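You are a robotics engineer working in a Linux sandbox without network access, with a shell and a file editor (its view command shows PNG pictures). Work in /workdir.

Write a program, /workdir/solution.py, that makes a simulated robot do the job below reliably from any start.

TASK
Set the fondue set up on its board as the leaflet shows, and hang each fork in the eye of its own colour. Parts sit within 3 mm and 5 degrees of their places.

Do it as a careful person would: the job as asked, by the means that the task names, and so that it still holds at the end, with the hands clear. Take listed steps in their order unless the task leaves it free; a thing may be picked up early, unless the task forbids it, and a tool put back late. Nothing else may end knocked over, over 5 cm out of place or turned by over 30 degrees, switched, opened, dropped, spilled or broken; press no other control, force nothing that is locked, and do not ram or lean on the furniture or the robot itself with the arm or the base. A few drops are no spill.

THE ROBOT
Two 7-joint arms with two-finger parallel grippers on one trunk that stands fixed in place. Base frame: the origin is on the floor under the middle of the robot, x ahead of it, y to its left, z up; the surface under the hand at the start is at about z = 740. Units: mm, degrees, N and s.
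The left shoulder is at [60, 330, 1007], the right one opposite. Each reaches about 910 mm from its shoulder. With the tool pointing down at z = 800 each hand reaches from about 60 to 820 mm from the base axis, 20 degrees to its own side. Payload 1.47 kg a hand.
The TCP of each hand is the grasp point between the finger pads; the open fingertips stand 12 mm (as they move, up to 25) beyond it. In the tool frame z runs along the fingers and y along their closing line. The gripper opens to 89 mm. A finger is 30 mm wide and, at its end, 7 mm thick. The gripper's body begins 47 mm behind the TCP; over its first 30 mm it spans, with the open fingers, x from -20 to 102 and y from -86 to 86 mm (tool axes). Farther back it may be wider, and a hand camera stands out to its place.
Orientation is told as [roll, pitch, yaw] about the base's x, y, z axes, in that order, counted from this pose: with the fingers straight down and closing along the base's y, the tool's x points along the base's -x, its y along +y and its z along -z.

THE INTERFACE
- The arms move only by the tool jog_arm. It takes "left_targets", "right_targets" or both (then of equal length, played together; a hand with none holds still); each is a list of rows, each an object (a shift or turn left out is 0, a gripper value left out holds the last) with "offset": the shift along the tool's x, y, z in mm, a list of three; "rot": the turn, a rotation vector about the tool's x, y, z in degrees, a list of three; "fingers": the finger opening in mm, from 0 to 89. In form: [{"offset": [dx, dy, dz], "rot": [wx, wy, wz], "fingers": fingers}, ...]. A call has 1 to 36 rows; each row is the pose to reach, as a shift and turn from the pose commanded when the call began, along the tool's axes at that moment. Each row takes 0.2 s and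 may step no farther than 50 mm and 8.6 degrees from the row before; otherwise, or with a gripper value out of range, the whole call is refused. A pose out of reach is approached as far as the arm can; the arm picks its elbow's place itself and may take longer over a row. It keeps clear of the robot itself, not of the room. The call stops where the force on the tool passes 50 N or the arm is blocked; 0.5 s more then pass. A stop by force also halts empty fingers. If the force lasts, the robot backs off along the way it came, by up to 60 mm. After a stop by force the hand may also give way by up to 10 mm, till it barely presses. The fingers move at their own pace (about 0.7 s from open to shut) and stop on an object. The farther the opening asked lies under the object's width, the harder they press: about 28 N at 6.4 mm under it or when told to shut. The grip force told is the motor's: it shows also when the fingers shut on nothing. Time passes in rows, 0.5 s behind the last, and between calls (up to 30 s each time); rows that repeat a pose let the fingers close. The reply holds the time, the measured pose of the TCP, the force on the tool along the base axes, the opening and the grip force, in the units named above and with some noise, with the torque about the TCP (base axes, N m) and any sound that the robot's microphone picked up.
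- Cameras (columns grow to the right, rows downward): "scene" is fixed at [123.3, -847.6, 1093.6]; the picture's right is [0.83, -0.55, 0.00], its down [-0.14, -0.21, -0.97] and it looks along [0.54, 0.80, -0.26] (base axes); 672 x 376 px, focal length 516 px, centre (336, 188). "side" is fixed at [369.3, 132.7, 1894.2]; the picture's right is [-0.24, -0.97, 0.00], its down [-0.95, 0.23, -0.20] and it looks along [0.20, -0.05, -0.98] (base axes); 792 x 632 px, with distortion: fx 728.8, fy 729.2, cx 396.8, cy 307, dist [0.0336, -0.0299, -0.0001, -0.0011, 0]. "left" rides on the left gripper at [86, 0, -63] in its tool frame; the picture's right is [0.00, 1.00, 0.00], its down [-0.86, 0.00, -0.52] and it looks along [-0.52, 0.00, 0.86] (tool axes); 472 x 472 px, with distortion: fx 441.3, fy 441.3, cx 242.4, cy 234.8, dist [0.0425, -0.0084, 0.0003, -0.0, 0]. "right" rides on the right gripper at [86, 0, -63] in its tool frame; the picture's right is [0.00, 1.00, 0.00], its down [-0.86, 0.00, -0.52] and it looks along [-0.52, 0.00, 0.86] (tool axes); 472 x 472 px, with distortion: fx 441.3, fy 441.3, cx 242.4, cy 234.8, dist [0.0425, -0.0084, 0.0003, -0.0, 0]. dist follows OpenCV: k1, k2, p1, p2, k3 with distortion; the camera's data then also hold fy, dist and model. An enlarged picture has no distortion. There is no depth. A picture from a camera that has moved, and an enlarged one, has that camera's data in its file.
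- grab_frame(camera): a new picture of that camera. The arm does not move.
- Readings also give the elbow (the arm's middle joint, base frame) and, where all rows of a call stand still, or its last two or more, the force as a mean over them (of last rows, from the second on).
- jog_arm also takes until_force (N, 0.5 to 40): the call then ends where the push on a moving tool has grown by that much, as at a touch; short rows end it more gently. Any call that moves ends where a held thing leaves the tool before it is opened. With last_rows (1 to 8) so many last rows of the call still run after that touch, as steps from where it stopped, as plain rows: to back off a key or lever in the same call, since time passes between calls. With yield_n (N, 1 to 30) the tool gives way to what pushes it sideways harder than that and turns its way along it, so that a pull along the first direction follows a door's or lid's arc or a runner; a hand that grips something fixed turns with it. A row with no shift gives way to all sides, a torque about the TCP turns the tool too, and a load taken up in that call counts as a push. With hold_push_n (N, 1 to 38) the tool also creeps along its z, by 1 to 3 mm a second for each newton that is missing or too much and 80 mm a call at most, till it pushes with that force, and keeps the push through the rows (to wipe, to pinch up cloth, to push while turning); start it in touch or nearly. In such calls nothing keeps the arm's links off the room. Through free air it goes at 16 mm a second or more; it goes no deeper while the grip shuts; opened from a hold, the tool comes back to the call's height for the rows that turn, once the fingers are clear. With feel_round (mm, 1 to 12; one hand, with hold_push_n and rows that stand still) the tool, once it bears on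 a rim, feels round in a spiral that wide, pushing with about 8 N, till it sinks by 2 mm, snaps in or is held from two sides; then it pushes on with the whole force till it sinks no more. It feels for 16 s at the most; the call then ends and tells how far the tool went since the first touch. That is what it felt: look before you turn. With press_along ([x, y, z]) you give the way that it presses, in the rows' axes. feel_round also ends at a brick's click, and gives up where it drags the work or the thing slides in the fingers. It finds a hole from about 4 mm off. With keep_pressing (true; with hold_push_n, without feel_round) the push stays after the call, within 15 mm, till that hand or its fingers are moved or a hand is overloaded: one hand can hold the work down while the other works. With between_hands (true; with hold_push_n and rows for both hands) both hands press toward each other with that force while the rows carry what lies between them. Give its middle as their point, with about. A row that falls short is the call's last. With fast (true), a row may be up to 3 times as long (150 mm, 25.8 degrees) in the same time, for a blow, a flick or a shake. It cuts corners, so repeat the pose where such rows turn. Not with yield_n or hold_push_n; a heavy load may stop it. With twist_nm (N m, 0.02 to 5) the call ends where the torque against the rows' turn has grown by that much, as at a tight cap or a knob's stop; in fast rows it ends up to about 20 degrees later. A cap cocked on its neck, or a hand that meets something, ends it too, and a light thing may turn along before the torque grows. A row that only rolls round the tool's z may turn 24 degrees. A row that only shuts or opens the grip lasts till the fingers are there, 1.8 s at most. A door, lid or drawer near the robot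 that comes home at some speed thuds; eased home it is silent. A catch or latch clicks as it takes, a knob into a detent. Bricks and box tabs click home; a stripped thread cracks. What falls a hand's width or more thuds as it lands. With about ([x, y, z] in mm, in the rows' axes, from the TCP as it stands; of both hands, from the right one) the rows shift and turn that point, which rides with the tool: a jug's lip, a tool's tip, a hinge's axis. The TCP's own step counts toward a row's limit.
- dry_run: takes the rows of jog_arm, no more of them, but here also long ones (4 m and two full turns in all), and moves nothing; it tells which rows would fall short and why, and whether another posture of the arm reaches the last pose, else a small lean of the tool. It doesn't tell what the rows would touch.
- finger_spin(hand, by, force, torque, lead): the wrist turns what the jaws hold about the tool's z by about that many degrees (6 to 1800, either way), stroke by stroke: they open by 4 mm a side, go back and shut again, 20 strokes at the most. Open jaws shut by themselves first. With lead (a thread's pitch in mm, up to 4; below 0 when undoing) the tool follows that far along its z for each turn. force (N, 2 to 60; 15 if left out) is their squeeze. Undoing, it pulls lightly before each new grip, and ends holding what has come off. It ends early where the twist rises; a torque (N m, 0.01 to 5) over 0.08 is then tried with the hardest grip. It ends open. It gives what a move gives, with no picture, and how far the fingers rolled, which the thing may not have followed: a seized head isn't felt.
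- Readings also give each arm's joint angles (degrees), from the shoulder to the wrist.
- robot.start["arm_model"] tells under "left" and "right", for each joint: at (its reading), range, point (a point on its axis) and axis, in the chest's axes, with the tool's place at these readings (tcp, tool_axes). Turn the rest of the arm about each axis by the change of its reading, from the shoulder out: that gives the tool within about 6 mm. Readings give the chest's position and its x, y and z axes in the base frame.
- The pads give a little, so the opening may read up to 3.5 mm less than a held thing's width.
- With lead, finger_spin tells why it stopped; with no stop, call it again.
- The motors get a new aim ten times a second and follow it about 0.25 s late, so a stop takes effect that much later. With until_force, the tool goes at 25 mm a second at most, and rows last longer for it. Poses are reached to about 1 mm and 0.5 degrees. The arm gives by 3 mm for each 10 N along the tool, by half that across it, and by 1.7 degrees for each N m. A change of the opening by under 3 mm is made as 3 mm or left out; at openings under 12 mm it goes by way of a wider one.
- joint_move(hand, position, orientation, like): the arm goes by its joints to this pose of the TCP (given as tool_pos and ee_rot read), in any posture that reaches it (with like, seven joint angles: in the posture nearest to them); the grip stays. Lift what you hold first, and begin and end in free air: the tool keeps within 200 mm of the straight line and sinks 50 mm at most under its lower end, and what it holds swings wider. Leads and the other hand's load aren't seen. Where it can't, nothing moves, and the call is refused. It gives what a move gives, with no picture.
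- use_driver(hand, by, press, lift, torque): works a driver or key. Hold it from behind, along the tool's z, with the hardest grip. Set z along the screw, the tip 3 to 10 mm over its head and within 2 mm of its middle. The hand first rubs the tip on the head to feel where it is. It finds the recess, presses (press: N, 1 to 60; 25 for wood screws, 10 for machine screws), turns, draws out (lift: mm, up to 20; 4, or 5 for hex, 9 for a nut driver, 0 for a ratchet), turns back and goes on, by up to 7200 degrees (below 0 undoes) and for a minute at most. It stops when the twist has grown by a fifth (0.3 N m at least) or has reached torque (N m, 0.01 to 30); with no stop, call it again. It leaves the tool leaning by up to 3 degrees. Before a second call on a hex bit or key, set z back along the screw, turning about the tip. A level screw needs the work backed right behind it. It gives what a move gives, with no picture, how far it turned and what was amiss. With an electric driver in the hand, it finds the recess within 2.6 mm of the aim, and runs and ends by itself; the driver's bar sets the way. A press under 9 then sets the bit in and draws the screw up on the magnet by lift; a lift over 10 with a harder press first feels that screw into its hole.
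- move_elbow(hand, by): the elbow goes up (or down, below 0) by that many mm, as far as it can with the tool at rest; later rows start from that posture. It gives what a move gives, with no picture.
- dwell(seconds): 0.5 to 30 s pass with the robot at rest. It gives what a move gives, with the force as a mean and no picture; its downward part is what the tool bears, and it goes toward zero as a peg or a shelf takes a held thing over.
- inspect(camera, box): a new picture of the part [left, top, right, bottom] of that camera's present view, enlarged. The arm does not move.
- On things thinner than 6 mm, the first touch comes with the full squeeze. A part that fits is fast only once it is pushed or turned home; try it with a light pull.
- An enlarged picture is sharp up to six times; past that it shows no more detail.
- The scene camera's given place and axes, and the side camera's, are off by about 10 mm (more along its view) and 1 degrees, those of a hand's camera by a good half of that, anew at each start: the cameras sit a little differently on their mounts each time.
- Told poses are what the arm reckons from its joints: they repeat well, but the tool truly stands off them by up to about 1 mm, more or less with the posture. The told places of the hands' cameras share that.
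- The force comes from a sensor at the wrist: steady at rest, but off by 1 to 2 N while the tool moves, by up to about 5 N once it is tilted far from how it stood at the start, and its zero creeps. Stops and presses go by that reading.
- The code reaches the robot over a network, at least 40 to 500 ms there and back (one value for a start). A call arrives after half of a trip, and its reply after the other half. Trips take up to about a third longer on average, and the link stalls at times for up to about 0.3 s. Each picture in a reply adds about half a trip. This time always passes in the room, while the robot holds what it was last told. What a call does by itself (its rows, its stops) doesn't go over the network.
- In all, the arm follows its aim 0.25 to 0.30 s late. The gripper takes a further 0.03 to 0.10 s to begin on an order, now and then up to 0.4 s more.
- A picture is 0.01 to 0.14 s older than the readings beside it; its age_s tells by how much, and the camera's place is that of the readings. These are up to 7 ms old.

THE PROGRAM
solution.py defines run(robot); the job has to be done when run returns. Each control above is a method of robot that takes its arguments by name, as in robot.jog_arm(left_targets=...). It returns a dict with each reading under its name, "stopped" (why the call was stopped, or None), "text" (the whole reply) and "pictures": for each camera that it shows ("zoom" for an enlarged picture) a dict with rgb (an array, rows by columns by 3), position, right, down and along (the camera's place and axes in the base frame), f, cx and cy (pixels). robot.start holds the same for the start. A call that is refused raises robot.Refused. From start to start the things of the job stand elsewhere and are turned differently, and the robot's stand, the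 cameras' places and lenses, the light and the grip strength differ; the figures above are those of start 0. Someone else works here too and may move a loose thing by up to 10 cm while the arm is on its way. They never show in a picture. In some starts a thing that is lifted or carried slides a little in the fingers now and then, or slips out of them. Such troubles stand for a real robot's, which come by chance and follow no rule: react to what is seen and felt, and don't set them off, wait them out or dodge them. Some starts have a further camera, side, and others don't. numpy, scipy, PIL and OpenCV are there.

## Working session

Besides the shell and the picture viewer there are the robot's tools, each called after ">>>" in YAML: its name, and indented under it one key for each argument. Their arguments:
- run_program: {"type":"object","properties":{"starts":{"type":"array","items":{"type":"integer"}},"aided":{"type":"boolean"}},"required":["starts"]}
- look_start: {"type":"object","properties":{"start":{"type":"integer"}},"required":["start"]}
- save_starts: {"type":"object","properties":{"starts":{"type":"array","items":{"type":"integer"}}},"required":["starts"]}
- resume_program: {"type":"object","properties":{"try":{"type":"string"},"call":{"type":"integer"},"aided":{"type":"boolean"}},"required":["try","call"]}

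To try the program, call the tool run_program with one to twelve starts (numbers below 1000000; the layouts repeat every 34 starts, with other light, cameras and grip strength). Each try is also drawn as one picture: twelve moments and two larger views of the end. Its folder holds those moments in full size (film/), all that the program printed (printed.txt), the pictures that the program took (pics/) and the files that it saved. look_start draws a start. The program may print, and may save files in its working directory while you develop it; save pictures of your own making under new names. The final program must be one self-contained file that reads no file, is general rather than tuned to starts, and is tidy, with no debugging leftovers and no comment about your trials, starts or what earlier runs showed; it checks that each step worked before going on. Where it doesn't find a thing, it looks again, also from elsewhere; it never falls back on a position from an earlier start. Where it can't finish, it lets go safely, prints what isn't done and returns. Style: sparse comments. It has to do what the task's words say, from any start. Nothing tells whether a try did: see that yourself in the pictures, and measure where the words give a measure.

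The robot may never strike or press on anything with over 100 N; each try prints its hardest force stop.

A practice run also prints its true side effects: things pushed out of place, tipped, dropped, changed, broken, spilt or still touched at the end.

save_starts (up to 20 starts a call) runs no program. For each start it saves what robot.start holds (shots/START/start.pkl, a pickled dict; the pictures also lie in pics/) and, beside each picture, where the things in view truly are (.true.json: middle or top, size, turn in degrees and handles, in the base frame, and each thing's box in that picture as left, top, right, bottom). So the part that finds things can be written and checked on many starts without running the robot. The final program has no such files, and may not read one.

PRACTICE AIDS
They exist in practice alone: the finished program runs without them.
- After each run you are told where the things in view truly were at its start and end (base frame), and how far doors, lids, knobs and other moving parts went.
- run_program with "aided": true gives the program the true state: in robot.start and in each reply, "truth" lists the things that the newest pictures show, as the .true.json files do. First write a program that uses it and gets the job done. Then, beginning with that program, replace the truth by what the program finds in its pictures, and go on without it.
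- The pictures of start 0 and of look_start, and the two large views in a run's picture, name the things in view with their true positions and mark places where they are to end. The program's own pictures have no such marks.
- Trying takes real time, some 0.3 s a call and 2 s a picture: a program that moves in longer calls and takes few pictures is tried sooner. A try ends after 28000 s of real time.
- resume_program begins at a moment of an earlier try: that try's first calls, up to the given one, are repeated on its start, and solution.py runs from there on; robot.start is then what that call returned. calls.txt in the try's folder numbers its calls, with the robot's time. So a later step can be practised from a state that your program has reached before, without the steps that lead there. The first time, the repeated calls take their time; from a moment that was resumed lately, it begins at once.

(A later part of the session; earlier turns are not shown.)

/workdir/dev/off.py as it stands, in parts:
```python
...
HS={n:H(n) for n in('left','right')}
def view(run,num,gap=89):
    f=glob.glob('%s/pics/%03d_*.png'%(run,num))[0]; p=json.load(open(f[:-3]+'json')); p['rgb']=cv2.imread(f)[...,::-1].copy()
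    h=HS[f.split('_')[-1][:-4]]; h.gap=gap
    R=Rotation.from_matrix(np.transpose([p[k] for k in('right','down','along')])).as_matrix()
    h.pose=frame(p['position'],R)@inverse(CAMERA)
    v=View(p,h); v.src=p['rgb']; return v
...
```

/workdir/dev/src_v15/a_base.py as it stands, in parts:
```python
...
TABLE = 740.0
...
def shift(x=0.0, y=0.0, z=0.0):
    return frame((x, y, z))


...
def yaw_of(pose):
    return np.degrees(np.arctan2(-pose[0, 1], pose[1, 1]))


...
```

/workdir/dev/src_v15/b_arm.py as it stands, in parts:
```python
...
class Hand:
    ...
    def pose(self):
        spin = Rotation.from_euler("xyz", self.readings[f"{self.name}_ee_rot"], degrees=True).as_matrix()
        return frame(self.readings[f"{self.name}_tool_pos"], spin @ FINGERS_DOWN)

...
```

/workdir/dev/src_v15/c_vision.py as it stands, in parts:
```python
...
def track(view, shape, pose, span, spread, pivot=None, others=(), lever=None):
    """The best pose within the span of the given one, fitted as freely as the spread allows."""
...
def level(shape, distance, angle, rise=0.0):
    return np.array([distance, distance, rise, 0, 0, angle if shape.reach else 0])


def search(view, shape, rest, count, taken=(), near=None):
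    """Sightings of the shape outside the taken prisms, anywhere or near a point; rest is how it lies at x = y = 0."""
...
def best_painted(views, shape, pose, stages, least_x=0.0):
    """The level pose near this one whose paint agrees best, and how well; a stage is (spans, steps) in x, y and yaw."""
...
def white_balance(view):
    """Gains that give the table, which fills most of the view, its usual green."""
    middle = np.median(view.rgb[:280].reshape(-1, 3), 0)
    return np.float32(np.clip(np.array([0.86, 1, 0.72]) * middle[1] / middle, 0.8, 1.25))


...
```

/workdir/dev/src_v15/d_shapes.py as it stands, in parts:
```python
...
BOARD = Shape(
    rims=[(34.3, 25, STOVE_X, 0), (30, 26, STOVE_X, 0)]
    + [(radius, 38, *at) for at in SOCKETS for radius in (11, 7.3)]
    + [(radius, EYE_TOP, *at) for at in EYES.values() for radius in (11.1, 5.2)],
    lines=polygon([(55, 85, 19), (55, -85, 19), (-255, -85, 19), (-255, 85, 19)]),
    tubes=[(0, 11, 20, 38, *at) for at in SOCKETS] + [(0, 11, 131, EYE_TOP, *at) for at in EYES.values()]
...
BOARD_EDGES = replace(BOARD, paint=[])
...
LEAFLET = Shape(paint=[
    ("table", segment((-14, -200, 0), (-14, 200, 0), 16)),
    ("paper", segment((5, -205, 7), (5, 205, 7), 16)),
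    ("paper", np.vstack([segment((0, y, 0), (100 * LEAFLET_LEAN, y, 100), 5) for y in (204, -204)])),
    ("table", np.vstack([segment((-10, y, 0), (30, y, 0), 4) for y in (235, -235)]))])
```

```bash
cd /workdir; ls -la runs/057_start799 runs/057_start799/pics; head -50 runs/057_start798/calls.txt; free -m; nproc; ls dev
```

```text
runs/057_start799:
total 1420
drwxr-xr-x   4 agent agent    4096 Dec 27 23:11 .
drwxr-xr-x 248 agent agent   12288 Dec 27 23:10 ..
-rw-r--r--   1 agent agent     688 Jan  1  1970 calls.txt
drwxr-xr-x   2 agent agent    4096 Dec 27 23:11 film
-rw-r--r--   1 agent agent 1304453 Jan  1  1970 film.png
drwxr-xr-x   2 agent agent    4096 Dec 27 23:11 pics
-rw-r--r--   1 agent agent       0 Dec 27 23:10 printed.txt
-rw-r--r--   1 agent agent  116076 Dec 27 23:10 solution.py

runs/057_start799/pics:
total 5724
drwxr-xr-x 2 agent agent   4096 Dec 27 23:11 .
drwxr-xr-x 4 agent agent   4096 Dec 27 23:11 ..
-rw-r--r-- 1 agent agent    271 Jan  1  1970 000_left.json
-rw-r--r-- 1 agent agent 352978 Jan  1  1970 000_left.png
-rw-r--r-- 1 agent agent    271 Jan  1  1970 000_right.json
-rw-r--r-- 1 agent agent 352257 Jan  1  1970 000_right.png
-rw-r--r-- 1 agent agent    197 Jan  1  1970 000_scene.json
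-rw-r--r-- 1 agent agent 368902 Jan  1  1970 000_scene.png
-rw-r--r-- 1 agent agent    274 Jan  1  1970 000_side.json
-rw-r--r-- 1 agent agent 824069 Jan  1  1970 000_side.png
-rw-r--r-- 1 agent agent    272 Jan  1  1970 005_left.json
-rw-r--r-- 1 agent agent 334563 Jan  1  1970 005_left.png
-rw-r--r-- 1 agent agent    273 Jan  1  1970 008_left.json
-rw-r--r-- 1 agent agent 345487 Jan  1  1970 008_left.png
-rw-r--r-- 1 agent agent    272 Jan  1  1970 012_left.json
-rw-r--r-- 1 agent agent 364957 Jan  1  1970 012_left.png
-rw-r--r-- 1 agent agent    272 Jan  1  1970 015_left.json
-rw-r--r-- 1 agent agent 345999 Jan  1  1970 015_left.png
-rw-r--r-- 1 agent agent    274 Jan  1  1970 020_right.json
-rw-r--r-- 1 agent agent 338800 Jan  1  1970 020_right.png
-rw-r--r-- 1 agent agent    272 Jan  1  1970 024_right.json
-rw-r--r-- 1 agent agent 331390 Jan  1  1970 024_right.png
-rw-r--r-- 1 agent agent    273 Jan  1  1970 027_right.json
-rw-r--r-- 1 agent agent 357778 Jan  1  1970 027_right.png
-rw-r--r-- 1 agent agent    274 Jan  1  1970 031_right.json
-rw-r--r-- 1 agent agent 350775 Jan  1  1970 031_right.png
-rw-r--r-- 1 agent agent    273 Jan  1  1970 035_right.json
-rw-r--r-- 1 agent agent 362835 Jan  1  1970 035_right.png
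-rw-r--r-- 1 agent agent    273 Jan  1  1970 039_right.json
-rw-r--r-- 1 agent agent 356444 Jan  1  1970 039_right.png
-rw-r--r-- 1 agent agent    275 Jan  1  1970 042_right.json
-rw-r--r-- 1 agent agent 366787 Jan  1  1970 042_right.png
1 3.5 s joint_move
2 6.8 s joint_move
3 8.3 s jog_arm
4 8.4 s grab_frame
5 10.8 s joint_move
6 13.2 s jog_arm
7 13.3 s grab_frame
8 16.3 s joint_move
9 17.8 s jog_arm
10 18.0 s grab_frame
11 19.8 s joint_move
12 21.2 s jog_arm
13 21.4 s grab_frame
14 24.4 s joint_move
15 25.8 s joint_move
16 27.3 s jog_arm
17 27.4 s grab_frame
18 29.0 s joint_move
19 30.4 s jog_arm
20 30.7 s grab_frame
21 33.4 s joint_move
22 34.9 s jog_arm
23 35.1 s grab_frame
24 36.6 s joint_move
25 38.1 s jog_arm
26 38.3 s grab_frame
27 44.9 s joint_move
28 46.5 s jog_arm
29 46.6 s grab_frame
30 50.0 s joint_move
31 51.5 s jog_arm
32 51.7 s grab_frame
33 55.4 s joint_move
34 57.0 s jog_arm
35 57.1 s grab_frame
36 61.0 s joint_move
37 62.5 s jog_arm
38 62.7 s grab_frame
39 66.3 s joint_move
40 67.8 s jog_arm
41 68.0 s grab_frame
42 72.1 s joint_move
43 74.1 s joint_move
44 75.5 s joint_move
45 76.8 s joint_move
46 79.1 s jog_arm
47 79.2 s grab_frame
48 82.7 s joint_move
49 84.2 s jog_arm
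50 84.3 s grab_frame
               total        used        free      shared  buff/cache   available
Mem:            3984         407        3490          13         351        3576
Swap:              0           0           0
2
a1.py
a2.py
a3.py
a3.txt
a4.py
a5.py
a5a.txt
a5b.txt
a6.py
a7.py
a8.py
b1.py
b10.py
b11.py
b12.py
b2.py
b3.py
b4.py
b5.py
b6.py
b7.py
b8.py
b9.py
cal.pkl
cal_009_start30.pkl
cal_011_start2.pkl
cal_011_start22.pkl
cal_011_start3.pkl
cal_011_start4.pkl
cal_011_start6.pkl
cal_011_start8.pkl
chk.py
end11.txt
end12.txt
ends.py
f0.pkl
f1.pkl
final_v10.py
final_v11.py
final_v12.py
final_v13.py
final_v14.py
final_v15.py
final_v9.py
fn.pkl
fo.pkl
forks.pkl
forks2.pkl
forks2s.pkl
forkss.pkl
g0.py
g1.npy
g1.py
g2.py
g3.py
held.pkl
heldall.pkl
hook.py
hook_old.py
kin0.py
kin1.py
leaf.py
lg.py
m.png
m1.png
m_777.png
m_789.png
m_ends.png
m_ends2.png
m_mis.png
mapp.py
mc0.pkl
mc0.py
mc1.pkl
mc1.py
mca0.txt
mca1.txt
mcb0.txt
mcb1.txt
mcc0.txt
mcc1.txt
mcr_a_0.pkl
mcr_a_1.pkl
mcr_b_0.pkl
mcr_b_1.pkl
mis.py
mont.py
mv0.txt
mv1.py
mv1.txt
mv2.py
mv3.py
mv4.py
mv5.py
mv6.py
o1.txt
o17.txt
o18.txt
o2.txt
off.py
p1.py
p2.py
p3.py
p4.py
p5.py
p6.py
p7.py
p8.pkl
p8.py
p9.py
potc.pkl
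potp.pkl
potpaint.pkl
potviews.pkl
q1.py
q10.py
q2.py
q3.py
q4.py
q5.py
q6.py
q7.py
q8.py
q8a.txt
q8b.txt
q9.py
r1.py
r2.py
r3.py
r3a.pkl
r3b.pkl
r4.py
r5.py
rodsA.pkl
rodsA_s.pkl
rodsB.pkl
rodsB_s.pkl
s1.py
s2.py
s3.py
s4.py
s5.py
s6.py
showlog.py
slat1.py
slat2.py
solution_025.py
span.py
src_v1
src_v10
src_v11
src_v12
src_v13
src_v14
src_v15
src_v2
src_v3
src_v4
src_v5
src_v6
src_v7
src_v8
src_v9
t10.py
t11.py
t6.py
t7.py
t7a.txt
t7b.txt
t8.py
t8a.txt
t9.py
tol.py
v0.py
v1.py
v10.py
v11.py
v12.py
v13.py
v14.py
v15.py
v16.py
v17.py
v18.py
v19.py
v2.py
v3.py
v4.py
v5.py
v6.py
v7.py
v8.out
v8.py
v9.py
vt.py
w1.py
w10.py
w11.pkl
w11.py
w11a.txt
w12.py
w13.py
w13a.txt
w14.py
w15.py
w16.py
w17.py
w18.py
w19.py
w2.py
w3.py
w4.py
w5.py
w6.py
w7.py
w8.py
w9.py
x1.py
x10.py
x11.py
x12.py
x13.py
x14.py
x2.py
x3.py
x4.py
x5.py
x6.py
x7.py
x8.py
x9.py
xbase.py
y1.py
y10.py
y11.py
y12.py
y13.py
y14.py
y15.py
y16.py
y17.py
y18.py
y19.py
y2.py
y20.py
y21.py
y22.py
y3.py
y4.py
y5.py
y6.py
y7.py
y8.py
y9.py
z1.py
z2.py
```

View /workdir/runs/057_start799/film.png

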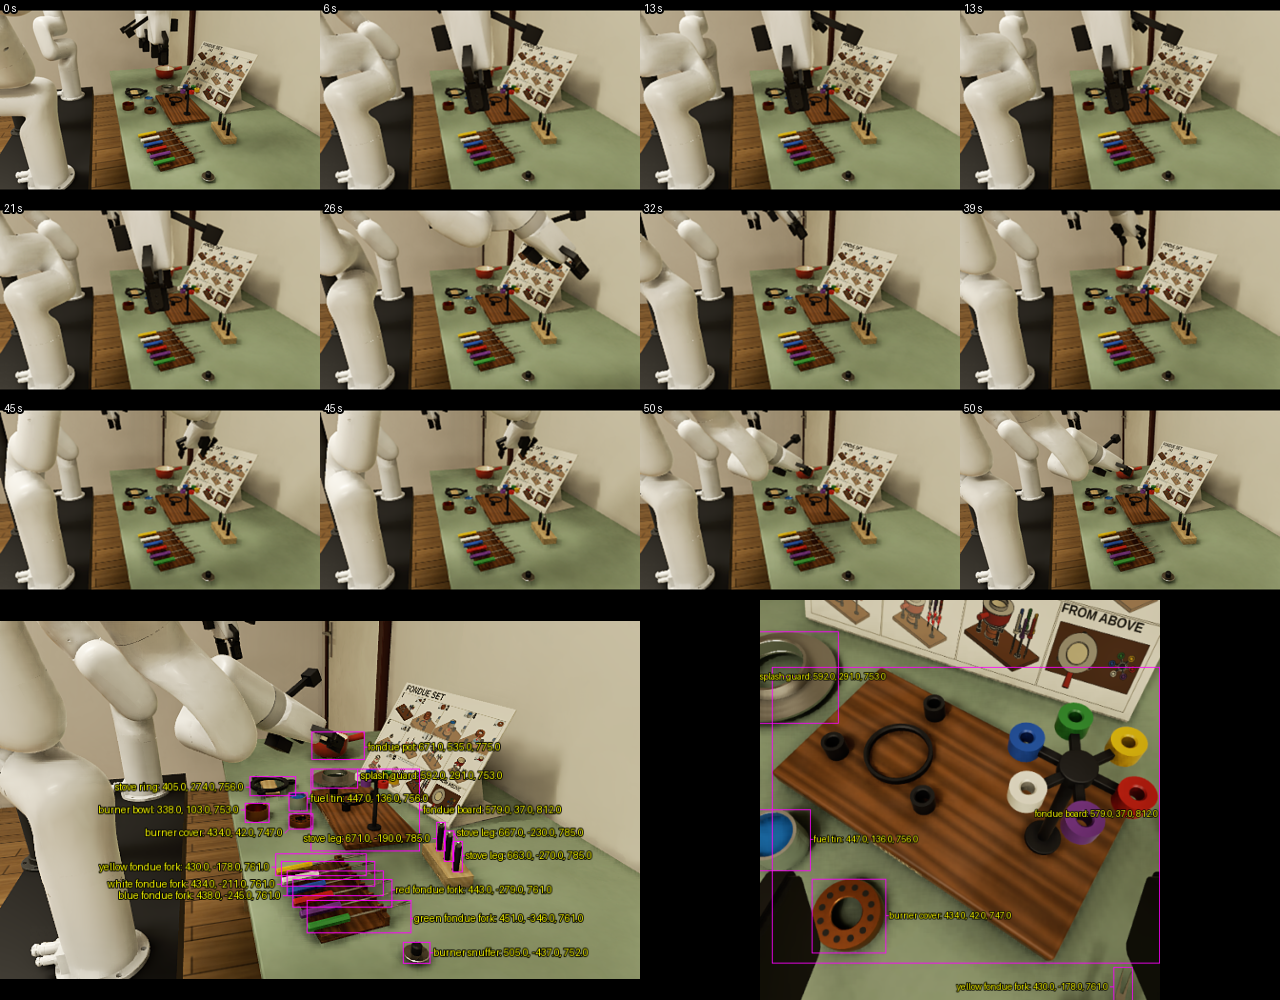

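```bash
cd /workdir; cat src/c_vision.py
```

```text
# ---------------------------------------------------------------- vision

CAMERA = shift(86, 0, -63) @ turn("y", -31.11) @ turn("z", 90)
UNSEEN = 0.3  # the score of an edge point that a picture does not show


def ramp(values, zero, one):
    return np.clip((values - zero) / (one - zero), 0, 1)


def sample(image, pixels, mode=cv2.INTER_LINEAR):
    flat = np.float32(pixels).reshape(-1, 2)
    padded = np.resize(flat, (-(-len(flat) // 512) * 512 or 512, 2)).reshape(-1, 512, 2)
    values = cv2.remap(image, padded, None, mode, borderMode=cv2.BORDER_REPLICATE)
    return values.reshape(-1, *image.shape[2:])[:len(flat)].reshape(*pixels.shape[:-1], *image.shape[2:])


def circle(radius, z, count, x=0.0, y=0.0):
    angles = 2 * np.pi * (np.arange(count) + 0.5) / count
    return np.c_[x + radius * np.cos(angles), y + radius * np.sin(angles), np.full(count, z)]


def segment(a, b, count):
    return np.array(a) + np.subtract(b, a) * ((np.arange(count) + 0.5) / count)[:, None]


def flanks(core, along, radius, eye):
    """The two outlines of a round rod with these points and directions of its core."""
    across = np.cross(along, eye - core)
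    share = radius / np.maximum(length(across), radius)[:, None]
    front = core + radius * share * np.cross(unit(across), along)
    return [front + side * radius * np.sqrt(1 - share ** 2) * unit(across) for side in (1, -1)]


@dataclass
class Shape:
    """What a thing looks like, in its own frame."""

    rims: list = field(default_factory=list)  # (radius, z, x, y) of circles about z
    lines: list = field(default_factory=list)  # (from, to)
    tubes: list = field(default_factory=list)  # (inner, outer, low, high, x, y) of solids that hide things
    walls: list = field(default_factory=list)  # (radius, from, to) of cylinders, which are seen in profile
    paint: list = field(default_factory=list)  # (colour, points); the first patch is centred, and leads a search
    reach: float = 0.0  # how far out the features lie that show its turn; 0 if it is round
    period: float = 360.0
    contrast: float = 1.0  # the share of its edges that can be expected to show

    @cached_property
    def bare(self):
        """The same without the ground round it."""
        return replace(self, paint=[patch for patch in self.paint if patch[0] not in ("table", "ground")])

    def joined(self, other, pose):
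        """The edges of this shape with those of another that stands upright at the pose."""
        def at(middle):
            return apply(pose, [(*(middle or (0, 0)), 0)])[0, :2]

        up = pose[2, 3]
        return Shape(
            self.rims + [(radius, z + up, *at(middle)) for radius, z, *middle in other.rims],
            self.lines + [apply(pose, line) for line in other.lines],
            self.tubes + [(a, b, low + up, high + up, *at(middle)) for a, b, low, high, *middle in other.tubes],
            self.walls + [(radius, *apply(pose, ends)) for radius, *ends in other.walls],
            reach=self.reach)

    def hides(self, points, eye):
        behind = np.zeros(len(points), bool)
        rays = eye - points
        rise = np.where(np.abs(rays[:, 2]) < 1e-6, 1e-6, rays[:, 2])
        for inner, outer, low, high, *middle in self.tubes:
            ends = np.clip((np.array([[low + 0.3], [high - 0.3]]) - points[:, 2]) / rise, 0, 1)
            near, far = ends.min(0), ends.max(0)
            start, step = points[:, :2] - (middle or (0, 0)), rays[:, :2]
            closest = np.clip(-(start * step).sum(1) / ((step ** 2).sum(1) + 1e-9), near, far)
            radii = [length(start + step * share[:, None]) for share in (closest, near, far)]
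            behind |= (far > near) & (radii[0] < outer - 0.15) & (np.maximum(radii[1], radii[2]) > inner + 0.15)
        return behind

    def outline(self, eye, spacing):
        """Points on the edges that are seen from the eye, and the edges' directions there."""
        lines, points, tangents = list(self.lines), [], []
        for radius, z, *middle in self.rims:
            count = int(np.clip(2 * np.pi * radius / spacing, 12, 120))
            points.append(circle(radius, z, count, *middle))
            tangents.append(np.cross((0, 0, 1), circle(1, 0, count)))
        for radius, *ends in self.walls:
            lines += flanks(np.array(ends), unit(np.subtract(*ends)), radius, eye)
        for a, b in lines:
            way = np.subtract(b, a)
            seen = length(np.cross(way, unit(eye - a)))
            points.append(segment(a, b, int(np.clip(seen / spacing, 1, 30))))
            tangents.append(np.tile(unit(way), (len(points[-1]), 1)))
        points, tangents = np.vstack(points), np.vstack(tangents)
        visible = ~self.hides(points, eye)
        return points[visible], tangents[visible]


@dataclass
class Balls:
    """An arm, as something that is in the way of a camera."""

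    balls: np.ndarray

    def hides(self, points, eye):
        return (segment_gaps(self.balls[:, None, :3], points, eye) < self.balls[:, 3:]).any(0)


@dataclass
class Backdrop:
    """Points on edges behind a thing; what is in line with them cannot be told from them."""

    points: np.ndarray

    def hides(self, points, eye):
        return (unit(points - eye) @ unit(self.points - eye).T).max(1) > np.cos(0.006)


def hidden(points, camera, others):
    """Which points the others, each a (shape, pose), hide from the camera."""
    masks = [other.hides(apply(inverse(pose), points), (inverse(pose) @ camera)[:3, 3]) for other, pose in others]
    return np.any(masks + [np.zeros(len(points), bool)], 0)


class View:
    """One picture of a hand's camera."""

    def __init__(self, picture, hand):
        axes = Rotation.from_matrix(np.transpose([picture[key] for key in ("right", "down", "along")]))
        self.hand, self.gap = hand, hand.gap
        self.tool = frame(hand.pose[:3, 3], axes.as_matrix() @ CAMERA[:3, :3].T)
        self.focus, self.centre = picture["f"], np.float32([picture["cx"], picture["cy"]]) - 0.5
        self.distortion = picture.get("dist", (0, 0))[:2]
        self.rgb = np.float32(picture["rgb"]) / 255
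        self.size = np.float32(self.rgb.shape[1::-1])
        self.lab = cv2.GaussianBlur(cv2.cvtColor(self.rgb, cv2.COLOR_RGB2Lab), (0, 0), 0.8)
        self.maps = {}

    @property
    def camera(self):
        return self.tool @ CAMERA @ self.hand.mount

    def pixels(self, points):
        """Pixels of points in the camera's frame."""
        flat = points[..., :2] / np.maximum(points[..., 2:], 1)
        square = np.minimum(flat[..., :1] ** 2 + flat[..., 1:] ** 2, 1)
        return flat * (self.focus * (1 + square * (self.distortion[0] + self.distortion[1] * square))) + self.centre

    def project(self, points):
        return self.pixels(apply(inverse(self.camera), points))

    def ground(self, pixels, z):
        rays = np.c_[(pixels - self.centre) / self.focus, np.ones(len(pixels))] @ self.camera[:3, :3].T
        return self.camera[:3, 3] + rays * (z - self.camera[2, 3]) / np.minimum(rays[:, 2:], -0.4)

    @property
    def middle(self):
        """The spot of the table in the middle of the picture."""
        return frame(self.ground(self.size[None] / 2, TABLE)[0])

    def grain(self, pose):
        """Millimetres to a pixel at this pose."""
        return length(pose[:3, 3] - self.camera[:3, 3]) / self.focus

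    @property
    def finger_depth(self):
        key = self.hand.mount.tobytes()
        if key not in self.maps:
            self.maps[key] = self.cast_fingers(CAMERA @ self.hand.mount)
        return self.maps[key]

    def cast_fingers(self, mount):
        grid = np.stack(np.meshgrid(*[np.arange(0, n, 2.0) for n in self.size]), -1)
        rays = np.dstack([(grid - self.centre) / self.focus, np.ones(grid.shape[:2])]) @ mount[:3, :3].T
        tip, half, depth = fingertip(self.gap), self.gap / 2, np.full(grid.shape[:2], 1e4, np.float32)
        for side, (thick, end) in itertools.product((1, -1), ((9, tip + 1), (15, tip - 12), (30, tip - 36))):
            corners = np.array([(-16, side * (half - 0.3), -50), (16.5, side * (half + thick), end)])
            hits = (corners[:, None, None] - mount[:3, 3]) / (rays + 1e-9)
            enter, leave = hits.min(0).max(-1), hits.max(0).min(-1)
            depth = np.where((enter < leave) & (enter < depth), np.float32(enter), depth)
        return cv2.erode(depth, np.ones((3, 3)))

    def shows(self, points, pixels):
        inside = (np.minimum(pixels, self.size - 1 - pixels).min(-1) > 3) & (points[..., 2] > 20)
        return inside & (points[..., 2] < sample(self.finger_depth, pixels / 2, cv2.INTER_NEAREST) + 1)

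    @cached_property
    def colours(self):
        rgb = cv2.GaussianBlur(self.rgb, (0, 0), 1) * self.hand.balance
        hue, purity, value = cv2.split(cv2.cvtColor(rgb, cv2.COLOR_RGB2HSV))
        value = value / np.percentile(value[:len(value) * 3 // 5], 60)

        def tint(middle, width, least, most=1.0):
            near = ramp(np.abs(wrap(hue - middle)), 1.4 * width, 0.8 * width) * ramp(value, 0.15, 0.3)
            return near * ramp(purity, least - 0.12, least + 0.05) * ramp(purity, most + 0.13, most)

        maps = {"red": tint(3, 12, 0.52), "yellow": tint(54, 10, 0.68), "green": tint(118, 24, 0.45),
                "blue": tint(216, 24, 0.3), "purple": tint(290, 35, 0.28), "wood": tint(28, 20, 0.33),
                "pale": tint(52, 15, 0.26, 0.55) * ramp(value, 0.5, 0.8), "table": tint(102, 32, 0.16, 0.4),
                "paper": ramp(purity, 0.3, 0.18) * ramp(value, 0.7, 0.95), "dark": ramp(value, 0.62, 0.42),
                "white": ramp(purity, 0.23, 0.16) * ramp(value, 0.85, 1.15)}
        maps["paper"] *= 1 - maps["table"]
        smooth = ramp(cv2.GaussianBlur(length(self.edge_field(0)), (0, 0), 3), 0.3, 0.12)
        maps["ground"] = np.maximum(maps["table"] * smooth, maps["wood"])
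        return {name: np.uint8(255 * values) for name, values in maps.items()}

    def edge_field(self, blur):
        """Edge directions as doubled angles, weighed by contrast."""
        if blur not in self.maps:
            if blur:
                self.maps[blur] = cv2.GaussianBlur(self.edge_field(0), (0, 0), blur) * float(np.hypot(1, blur / 1.8))
            else:
                gx, gy = (cv2.Sobel(self.lab, -1, i, 1 - i, scale=1 / 8) for i in (1, 0))
                power = (gx * gx + gy * gy).sum(-1, keepdims=True) + 2.0 ** 2
                self.maps[0] = np.dstack([(gx * gx - gy * gy).sum(-1), 2 * (gx * gy).sum(-1)]) / power
        return self.maps[blur]

    def facing(self, shape, pose, spacing):
        """The shape's edge points that face this camera, in the shape's frame."""
        return shape.outline((inverse(pose) @ self.camera)[:3, 3], spacing * self.grain(pose))

    def outline(self, shape, pose, others=(), spacing=4.0):
        """The shape's edge points that this picture shows."""
        points, tangents = self.facing(shape, pose, spacing)
        seen = apply(inverse(self.camera) @ pose, points)
        keep = self.shows(seen, self.pixels(seen)) & ~hidden(apply(pose, points), self.camera, others)
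        return points[keep], tangents[keep], keep.sum() / max(len(keep), 1)

    def normals(self, relative, points, tangents):
        seen = apply(relative, points)
        pixels = self.pixels(seen)
        along = unit(self.pixels(seen + 0.2 * tangents @ np.swapaxes(relative[..., :3, :3], -1, -2)) - pixels)
        return seen, pixels, along[..., ::-1] * np.float32((-1, 1))

    def edge_score(self, poses, points, tangents, step=0.0):
        """For each pose: how well the points lie on edges of their own direction, within about the step."""
        if not len(points):
            return np.zeros(len(poses))
        seen, pixels, normal = self.normals(np.float32(inverse(self.camera) @ poses), points, tangents)
        values = sample(self.edge_field(round(0.5 * step / self.grain(poses[len(poses) // 2]))), pixels)
        x, y = normal[..., 0], normal[..., 1]
        agree = np.minimum(values[..., 0] * (x * x - y * y) + values[..., 1] * 2 * x * y, 1)
        return np.where(self.shows(seen, pixels), agree, UNSEEN).mean(-1)

    def evidence(self, shape, pose, others=(), step=0.25, par=UNSEEN):
        """How many edge points bear out the pose, less those that gainsay it; what it hides counts nothing."""
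        points, tangents, _ = self.outline(shape, pose, others)
        return len(points) * (self.edge_score(pose[None], points, tangents, step)[0] - par)

    def paint_scores(self, poses, paint):
        """For each pose and patch of paint: how many of its points have the colour, and how many are shown."""
        relative, hits, counts = np.float32(inverse(self.camera) @ poses), [], []
        for colour, points in paint:
            seen = np.float32(apply(relative, points))
            pixels = self.pixels(seen)
            shown = self.shows(seen, pixels)
            values = sample(self.colours[colour.split()[-1]], pixels) / np.float32(255)
            hits.append(((1 - values if colour.startswith("not") else values) * shown).mean(-1))
            counts.append(shown.mean(-1))
        return np.array(hits), np.array(counts)

    def edge_points(self, relative, points, tangents, window):
        """Where the nearest strong edges cross the points' normals: pixels, normals and weights."""
        _, pixels, normal = self.normals(relative, points, tangents)
        steps = np.arange(-window - 1, window + 1.01, 0.5)
        profiles = sample(self.lab, pixels[:, None] + normal[:, None] * steps[:, None], cv2.INTER_CUBIC)
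        slope, steps = length(profiles[:, 2:] - profiles[:, :-2]), steps[2:-2]
        before, here, after = slope[:, :-2], slope[:, 1:-1], slope[:, 2:]
        merit = np.sqrt(here) * ((here >= after) & (here > before)) * np.exp(-(steps / window) ** 2 * 1.5)
        pick = np.arange(len(points)), merit.argmax(1)
        bend = np.minimum(before[pick] - 2 * here[pick] + after[pick], -1e-6)
        moves = steps[pick[1]] + np.clip(0.25 * (before[pick] - after[pick]) / bend, -0.5, 0.5)
        return pixels + normal * moves[:, None], normal, (merit[pick] > 0) * ramp(here[pick], 1, 6)


def paint_score(views, poses, shape):
    hits, counts = np.sum([view.paint_scores(poses, shape.paint) for view in views], 0)
    return (hits / np.maximum(counts, 0.6)).mean(0)


def adjust(views, shape, arrange, spread, others=(), windows=(4, 2.5, 1.5)):
    """Fits numbers to the edges. arrange(numbers) gives the shape's pose and a correction of the camera."""
    numbers, spread = np.zeros(len(spread)), np.maximum(spread, 1e-4)
    for window in windows:
        pose, correction = arrange(numbers)
        matches = []
        for view in views:
            points, tangents, _ = view.outline(shape, pose, others)
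            if len(points):
                relative = inverse(view.camera @ correction) @ pose
                matches.append((view, points, *view.edge_points(relative, points, tangents, window)))
        if not matches:
            break

        def misses(trial):
            pose, correction = arrange(trial)
            return np.concatenate([((view.pixels(apply(inverse(view.camera @ correction) @ pose, points)) - goal)
                                    * normal).sum(1) for view, points, goal, normal, _ in matches])

        weights = np.concatenate([match[-1] for match in matches])
        for _ in range(4):
            miss = misses(numbers)
            slopes = np.transpose([misses(numbers + 0.01 * axis) - miss for axis in np.eye(len(spread))]) / 0.01
            trust = 0.2 * weights / (1 + (miss / (0.3 * window)) ** 2)
            normal_matrix = slopes.T @ (slopes * trust[:, None]) + np.diag(spread ** -2.0)
            numbers = numbers - np.linalg.solve(normal_matrix, slopes.T @ (trust * miss) + numbers / spread ** 2)
    return numbers


@dataclass
class Sighting:
    pose: np.ndarray
    edges: float
    paint: float
    share: float

    @property
    def quality(self):
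        return (self.edges + self.paint) / 2 * min(1, 0.4 + self.share)


def swings(pivot, pose, sixes):
    """The pose moved by each of the sixes, in the pivot's frame."""
    return pivot @ nudge(sixes) @ inverse(pivot) @ pose


def refine(views, shape, pose, spread, pivot, others=()):
    six = adjust(views, shape, lambda six: (swings(pivot, pose, six), np.eye(4)), spread, others)
    return swings(pivot, pose, six)


def judge(view, shape, pose, others=()):
    points, tangents, share = view.outline(shape, pose, others)
    edges = view.edge_score(pose[None], points, tangents)[0] / shape.contrast
    if not shape.paint:
        return Sighting(pose, edges, 1.0, share)
    hits, counts = view.paint_scores(pose[None], shape.paint)
    return Sighting(pose, edges, hits.sum() / max(counts.sum(), 0.5), share)


def track(view, shape, pose, span, spread, pivot=None, others=(), lever=None):
    """The best pose within the span of the given one, fitted as freely as the spread allows."""
    pivot = shift(*pose[:3, 3]) if pivot is None else pivot
    span = np.array(span, float)
    scale = np.r_[1, 1, 1, np.full(3, np.radians(1) * (lever or shape.reach or 1))]
    step = max(1.2 * view.grain(pose), (np.prod((2 * span * scale)[span > 0]) / 2500) ** (1 / max(1, (span > 0).sum())))
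    while span.any():
        points, tangents, _ = view.outline(shape, pose, others)
        thin = max(1, len(points) // 90)
        counts = np.ceil(span * scale / step).astype(int)
        sixes = np.array(list(itertools.product(*[np.linspace(-s, s, 2 * n + 1) for s, n in zip(span, counts)])))
        poses = swings(pivot, pose, sixes)
        scores = view.edge_score(poses, points[::thin], tangents[::thin], step)
        if shape.paint:
            scores = scores + 0.5 * paint_score([view], poses, shape)
        pose = poses[(scores - 0.03 * length(sixes / np.maximum(span, 1e-6))).argmax()]
        span, step = (span > 0) * 1.5 * step / scale * (step > 2.5 * view.grain(pose)), step / 3
    return judge(view, shape, refine([view], shape, pose, spread, pivot, others), others)


def level(shape, distance, angle, rise=0.0):
    return np.array([distance, distance, rise, 0, 0, angle if shape.reach else 0])


def search(view, shape, rest, count, taken=(), near=None):
    """Sightings of the shape outside the taken prisms, anywhere or near a point; rest is how it lies at x = y = 0."""
    height = apply(rest, shape.paint[0][1])[:, 2].mean()
    corners = view.ground(np.array([(0, 0), (0, 1), (1, 0), (1, 1)]) * view.size, height)[:, :2]
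    low, high = (corners.min(0), corners.max(0)) if near is None else (near[:2] - 24, near[:2] + 24)
    step = max(2.0, np.sqrt(np.prod(high - low)) / 170)
    grid = np.stack(np.meshgrid(*[np.arange(a, b, step) for a, b in zip(low, high)]), -1).reshape(-1, 2)
    grid = grid[room_gaps(np.c_[grid, np.full(len(grid), rest[2, 3] + 5)], 0, taken) > 3]
    places = np.tile(np.eye(4), (len(grid), 1, 1))
    places[:, :2, 3] = grid
    places = places[view.paint_scores(places @ rest, shape.paint[:1])[0][0] > 0.3]
    if not len(places):
        return []
    places = places[::len(places) // 6000 + 1]
    turns = np.array([turn("z", yaw) @ rest for yaw in np.arange(0, shape.period if shape.reach else 1, 12)])
    poses = (places[:, None] @ turns).reshape(-1, 4, 4)
    scores = np.concatenate([paint_score([view], poses[i:i + 8000], shape) for i in range(0, len(poses), 8000)])
    best = np.argsort(-scores)[:4000]
    points, tangents = shape.outline(apply(inverse(rest), [(0, 0, TABLE + 2000)])[0], 3.0)
    thin = max(1, len(points) // 60)
    poses = poses[best]
    scores = scores[best] + 0.7 * view.edge_score(poses, points[::thin], tangents[::thin], step)
    sightings = []
    while len(sightings) < count and scores.max() > 0.5:
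        pose = poses[scores.argmax()]
        sightings.append(track(view, shape, pose, level(shape, 6, 8), level(shape, 5, 5)))
        alike = np.abs(poses[:, :3, :3] - pose[:3, :3]).max((1, 2)) < 0.7
        scores[(length(poses[:, :2, 3] - pose[:2, 3]) < 18) & alike] = 0
    return sightings


def locate(views, shape, pose, centre, rise, others):
    """Fits a pose to views from several sides, free in all ways; rise is how far up the first view's ray it may be."""
    random, pivot = np.random.default_rng(0), shift(z=centre)
    ray = (views[0].camera - pose @ pivot)[:3, 3]
    poses = np.tile(pose, (9000, 1, 1))
    poses[:, :3, 3] += np.outer(rise * (random.exponential(size=len(poses)) - 0.3), ray / ray[2])
    for step, swing in ((7, 24), (5, 12), (3, 6), (1.5, 3)):
        sixes = random.normal(size=(len(poses), 6)) * np.repeat((step, swing), 3) * random.random((len(poses), 1))
        poses = poses @ pivot @ nudge(sixes) @ inverse(pivot)
        scores = 0.7 * paint_score(views, poses, shape) - np.maximum(0, TABLE + 3 - (poses @ pivot)[:, 2, 3]) / 20
        for view in views:
            points, tangents = view.facing(shape, pose, 5)
            thin = max(1, len(points) // 45)
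            scores += view.edge_score(poses, points[::thin], tangents[::thin], step) / len(views)
        poses = np.repeat(poses[np.argsort(-scores)[:20]], 150, 0)
        pose = poses[0]
    return refine(views, shape, pose, (3, 3, 3, 3, 3, 3), pose @ pivot, others)


def agreement(views, shape, pose, others=()):
    """How well all the pictures together bear out the shape at this pose."""
    outlines = [(view, *view.outline(shape, pose, others)) for view in views]
    shown = [(view.edge_score(pose[None], points, tangents, 3)[0], len(points), share)
             for view, points, tangents, share in outlines if share > 0.3]
    if not shown:
        return Sighting(pose, 0.0, 0.0, 0.0)
    edges, weights, shares = np.transpose(shown)
    paint = paint_score(views, pose[None], shape)[0]
    return Sighting(pose, np.average(edges, weights=weights) / shape.contrast, paint, shares.sum())


def best_painted(views, shape, pose, stages, least_x=0.0):
    """The level pose near this one whose paint agrees best, and how well; a stage is (spans, steps) in x, y and yaw."""
    for spans, steps in stages:
        grid = itertools.product(*[np.arange(-span, span + 1, step) for span, step in zip(spans, steps)])
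        poses = swings(pose, pose, np.array([(x, y, 0, 0, 0, yaw) for x, y, yaw in grid], float))
        poses[:, 0, 3] = np.maximum(poses[:, 0, 3], least_x)
        scores = np.concatenate([paint_score(views, poses[i:i + 8000], shape) for i in range(0, len(poses), 8000)])
        pose = poses[scores.argmax()]
    return pose, scores.max()


def viewpoint(target, attitude, distance):
    """The pose of a tool with this attitude that has the target in plain view of its camera."""
    return frame(target, attitude[:3, :3]) @ frame(-apply(CAMERA, [(0, -0.1 * distance, distance)])[0])


def white_balance(view):
    """Gains that give the table, which fills most of the view, its usual green."""
    middle = np.median(view.rgb[:280].reshape(-1, 3), 0)
    return np.float32(np.clip(np.array([0.86, 1, 0.72]) * middle[1] / middle, 0.8, 1.25))


def table_edge(views):
    """The x of the nearest line that lies mostly on the table."""
    lines = np.array([shift(x, 0, TABLE) for x in range(200, 480, 4)])
    paint = [("table", segment((0, -500, 0), (0, 500, 0), 50))]
    hits, counts = np.sum([view.paint_scores(lines, paint) for view in views], 0)[:, 0]
    return lines[np.argmax(hits > 0.5 * counts + 0.05), 0, 3]


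def calibrate(views, shape, poses, guess):
    """The correction of the camera's mount and the shape's pose that agree with all views; also the misfit."""
    spread = np.array([8, 8, 8, 0.8, 0.8, 0.8, 20, 20, 3])
    points = [view.outline(shape, pose, spacing=12)[0] for view, pose in zip(views, poses)]
    goals = [view.project(apply(pose, own)) for view, pose, own in zip(views, poses, points)]

    def arrange(numbers):
        return guess @ standing(numbers[6], numbers[7], 0, numbers[8]), nudge(numbers[:6])

    def misses(numbers):
        pose, correction = arrange(numbers)
        return np.concatenate([view.pixels(apply(inverse(view.camera @ correction) @ pose, own)) - goal
                               for view, own, goal in zip(views, points, goals)]).ravel()

    rough = least_squares(lambda x: np.r_[0.1 * misses(x), x / spread], np.zeros(9), diff_step=1e-3).x
    fine = adjust(views, shape, lambda x: arrange(rough + x), spread, windows=(4, 3, 2, 1.5, 1.5))
    return (*arrange(rough + fine), np.sqrt(np.mean(misses(rough) ** 2)))


def squint(views, distance):
    """A turn of the camera about what it sees at this distance that centres it between the open fingers."""
    asides = []
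    for view in map(copy, views):
        view.maps = {view.hand.mount.tobytes(): np.full_like(view.finger_depth, 1e4)}
        pose = track(view, FINGERTIPS, view.tool, (4, 4, 4, 0, 0, 0), (4, 4, 4, 0, 0, 0)).pose
        asides.append((inverse(view.tool) @ pose)[1, 3])
    return shift(z=distance) @ turn("y", np.degrees(np.median(asides) / (distance - 130))) @ shift(z=-distance)
```

```bash
cd /workdir; cat dev/off.py; cat runs/057_start799/pics/042_right.json; echo; cat dev/ends.py; cat dev/mis.py; ls /workdir
```

```text
# offline views of an unaided run, with the cameras calibrated as the program does it
import sys,json,glob,cv2,numpy as np
sys.path.insert(0,'/workdir')
import solution as S
from solution import *
np.set_printoptions(precision=1,suppress=True,linewidth=190)
class H:
    def __init__(s,n): s.name=n; s.mount=np.eye(4); s.balance=np.ones(3,np.float32); s.gap=89; s.pose=np.eye(4)
HS={n:H(n) for n in('left','right')}
def view(run,num,gap=89):
    f=glob.glob('%s/pics/%03d_*.png'%(run,num))[0]; p=json.load(open(f[:-3]+'json')); p['rgb']=cv2.imread(f)[...,::-1].copy()
    h=HS[f.split('_')[-1][:-4]]; h.gap=gap
    R=Rotation.from_matrix(np.transpose([p[k] for k in('right','down','along')])).as_matrix()
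    h.pose=frame(p['position'],R)@inverse(CAMERA)
    v=View(p,h); v.src=p['rgb']; return v
def cal(run,st,nums,board):
    sv=[view(run,n) for n in st]; h=sv[0].hand; h.balance=np.median([white_balance(v) for v in sv],0)
    vs=[view(run,n) for n in nums]; ps=[track(v,BOARD,board,level(BOARD,22,4,12),(10,10,10,1,1,3)).pose for v in vs]
    b,c,m=calibrate(vs,BOARD,ps,board); h.mount=c; h.mount=h.mount@squint(sv,310); print(h.name,as_six(h.mount),b[:3,3],m); return b
def draw(v,items,sc=2):
    im=cv2.resize(v.src[...,::-1].copy(),None,fx=sc,fy=sc,interpolation=cv2.INTER_CUBIC)
    for shape,pose,col in items:
        pts=v.outline(shape,pose)[0]
        for q in v.project(apply(pose,pts)): cv2.circle(im,tuple(int(x) for x in (q+.5)*sc),1,col,-1)
    return im
{"position": [444.4, -73.4, 1081.4], "right": [0.5541, -0.8325, 0.0051], "down": [-0.7415, -0.4963, -0.4516], "along": [0.3784, 0.2465, -0.8922], "f": 441.3, "cx": 242.4, "cy": 234.8, "fy": 441.3, "dist": [0.0425, -0.0084, 0.0003, -0.0, 0], "model": "radial", "age_s": 0.034}
# first and last film frame of each run, and the last close hand picture of the forks -> dev/m.png ; lists mishap calls
import sys,glob
from PIL import Image, ImageDraw
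runs=sorted(sum([glob.glob(a) for a in sys.argv[1:]],[]))
M=Image.new('RGB',(1420,300*len(runs)))
for i,r in enumerate(runs):
    f=sorted(glob.glob(r+'/film/*.png'))
    for j,n in enumerate((f[0],f[-1])):
        im=Image.open(n).convert('RGB').crop((0,30,640,373)).resize((560,300),Image.LANCZOS); ImageDraw.Draw(im).text((4,4),r[-12:],fill='red'); M.paste(im,(560*j,300*i))
    p=sorted(glob.glob(r+'/pics/*.png')); z=max(k for k,n in enumerate(p) if 'zoom' in n)
    M.paste(Image.open(p[z+1]).resize((300,300),Image.LANCZOS),(1120,300*i))
    print(r,'dwell at',[l.split()[1] for l in open(r+'/calls.txt') if 'dwell' in l])
M.save('/workdir/dev/m.png')
# for each dwell (mishap in a carry): the two pictures before and the two after -> dev/m.png
import sys,glob
from PIL import Image, ImageDraw
rows=[]
for r in sorted(sum([glob.glob(a) for a in sys.argv[1:]],[])):
    L=[l.split() for l in open(r+'/calls.txt')]
    P=[p for p in sorted(glob.glob(r+'/pics/*.png'),key=lambda p:int(p.split('/')[-1].split('_')[0])) if not p.split('/')[-1].startswith('000')]
    G=[i for i,l in enumerate(L) if l[3] in('grab_frame','inspect')]
    assert len(G)==len(P),(len(G),len(P))
    for i,l in enumerate(L):
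        if l[3]=='dwell':
            k=sum(g<i for g in G)
            print(r[-3:],' '.join(x[1]+':'+x[3][:4] for x in L[G[k-1]:G[k]+1]))
            rows.append([(P[j],r[-3:]+' '+L[G[j]][1]+' s') for j in (k-2,k-1,k,k+1,k+2) if j<len(P)])
M=Image.new('RGB',(1400,280*max(1,len(rows))))
for i,row in enumerate(rows):
    for j,(p,t) in enumerate(row):
        im=Image.open(p).convert('RGB').resize((280,280),Image.LANCZOS); ImageDraw.Draw(im).text((4,4),t,fill='red'); M.paste(im,(280*j,280*i))
M.save('/workdir/dev/m.png')
__pycache__
build.sh
dev
pics
runs
shots
solution.py
src
start0
```

```bash
cd /workdir; cat > dev/c799.py <<'E'
import sys,resource,time
sys.path.insert(0,'/workdir/dev')
from off import *
def rss(): return resource.getrusage(resource.RUSAGE_SELF).ru_maxrss/1024
run='runs/057_start799'
print('start',rss())
vs=[view(run,n) for n in (5,8,12,15,20,24,27,31)]
for h in HS.values(): h.balance=np.median([white_balance(v) for v in vs if v.hand is h],0)
print('views',rss())
t=time.time()
looks=replace(BOARD_EDGES,paint=BOARD.paint)
ss=[s for v in vs for s in search(v,looks,shift(z=TABLE),2)]
b=max(ss,key=lambda s:s.quality); board=b.pose
print('board',board[:3,3],yaw_of(board),b.quality,rss(),time.time()-t)
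behind = shift(board[0, 3] + 180, board[1, 3], TABLE)
l=best_painted(vs, LEAFLET, behind, [((160, 330, 24), (10, 15, 4)), ((12, 20, 4), (2, 4, 1))])
print('leaflet',l[0][:3,3],l[1],rss(),time.time()-t)
for n in (35,39,42):
    v=view(run,n); s=track(v,BOARD,board,level(BOARD,22,4,12),(10,10,10,1,1,3)); print(n,s.pose[:3,3],s.edges,rss(),time.time()-t)
E
python dev/c799.py; ls shots | head -50 | tr '\n' ' '
```

```text
start 90.203125
views 151.625
board [585.5 -66.  740. ] -89.24120371119983 0.8953263274239627 254.296875 3.002609968185425
leaflet [729.9 136.  740. ] 0.8545730217286435 256.421875 3.739874839782715
35 [585.4 -64.5 742.3] 0.8096967458081418 414.59375 4.421433448791504
39 [584.4 -60.1 742.3] 0.8398004193487363 414.59375 4.999277114868164
42 [583.7 -65.2 744.6] 0.7471572088496565 421.67578125 5.657881259918213
0 1 10 11 12 13 14 15 16 17 18 19 2 20 21 22 23 24 25 26 27 28 29 3 30 31 32 33 4 5 6 7 757 8 9 
```

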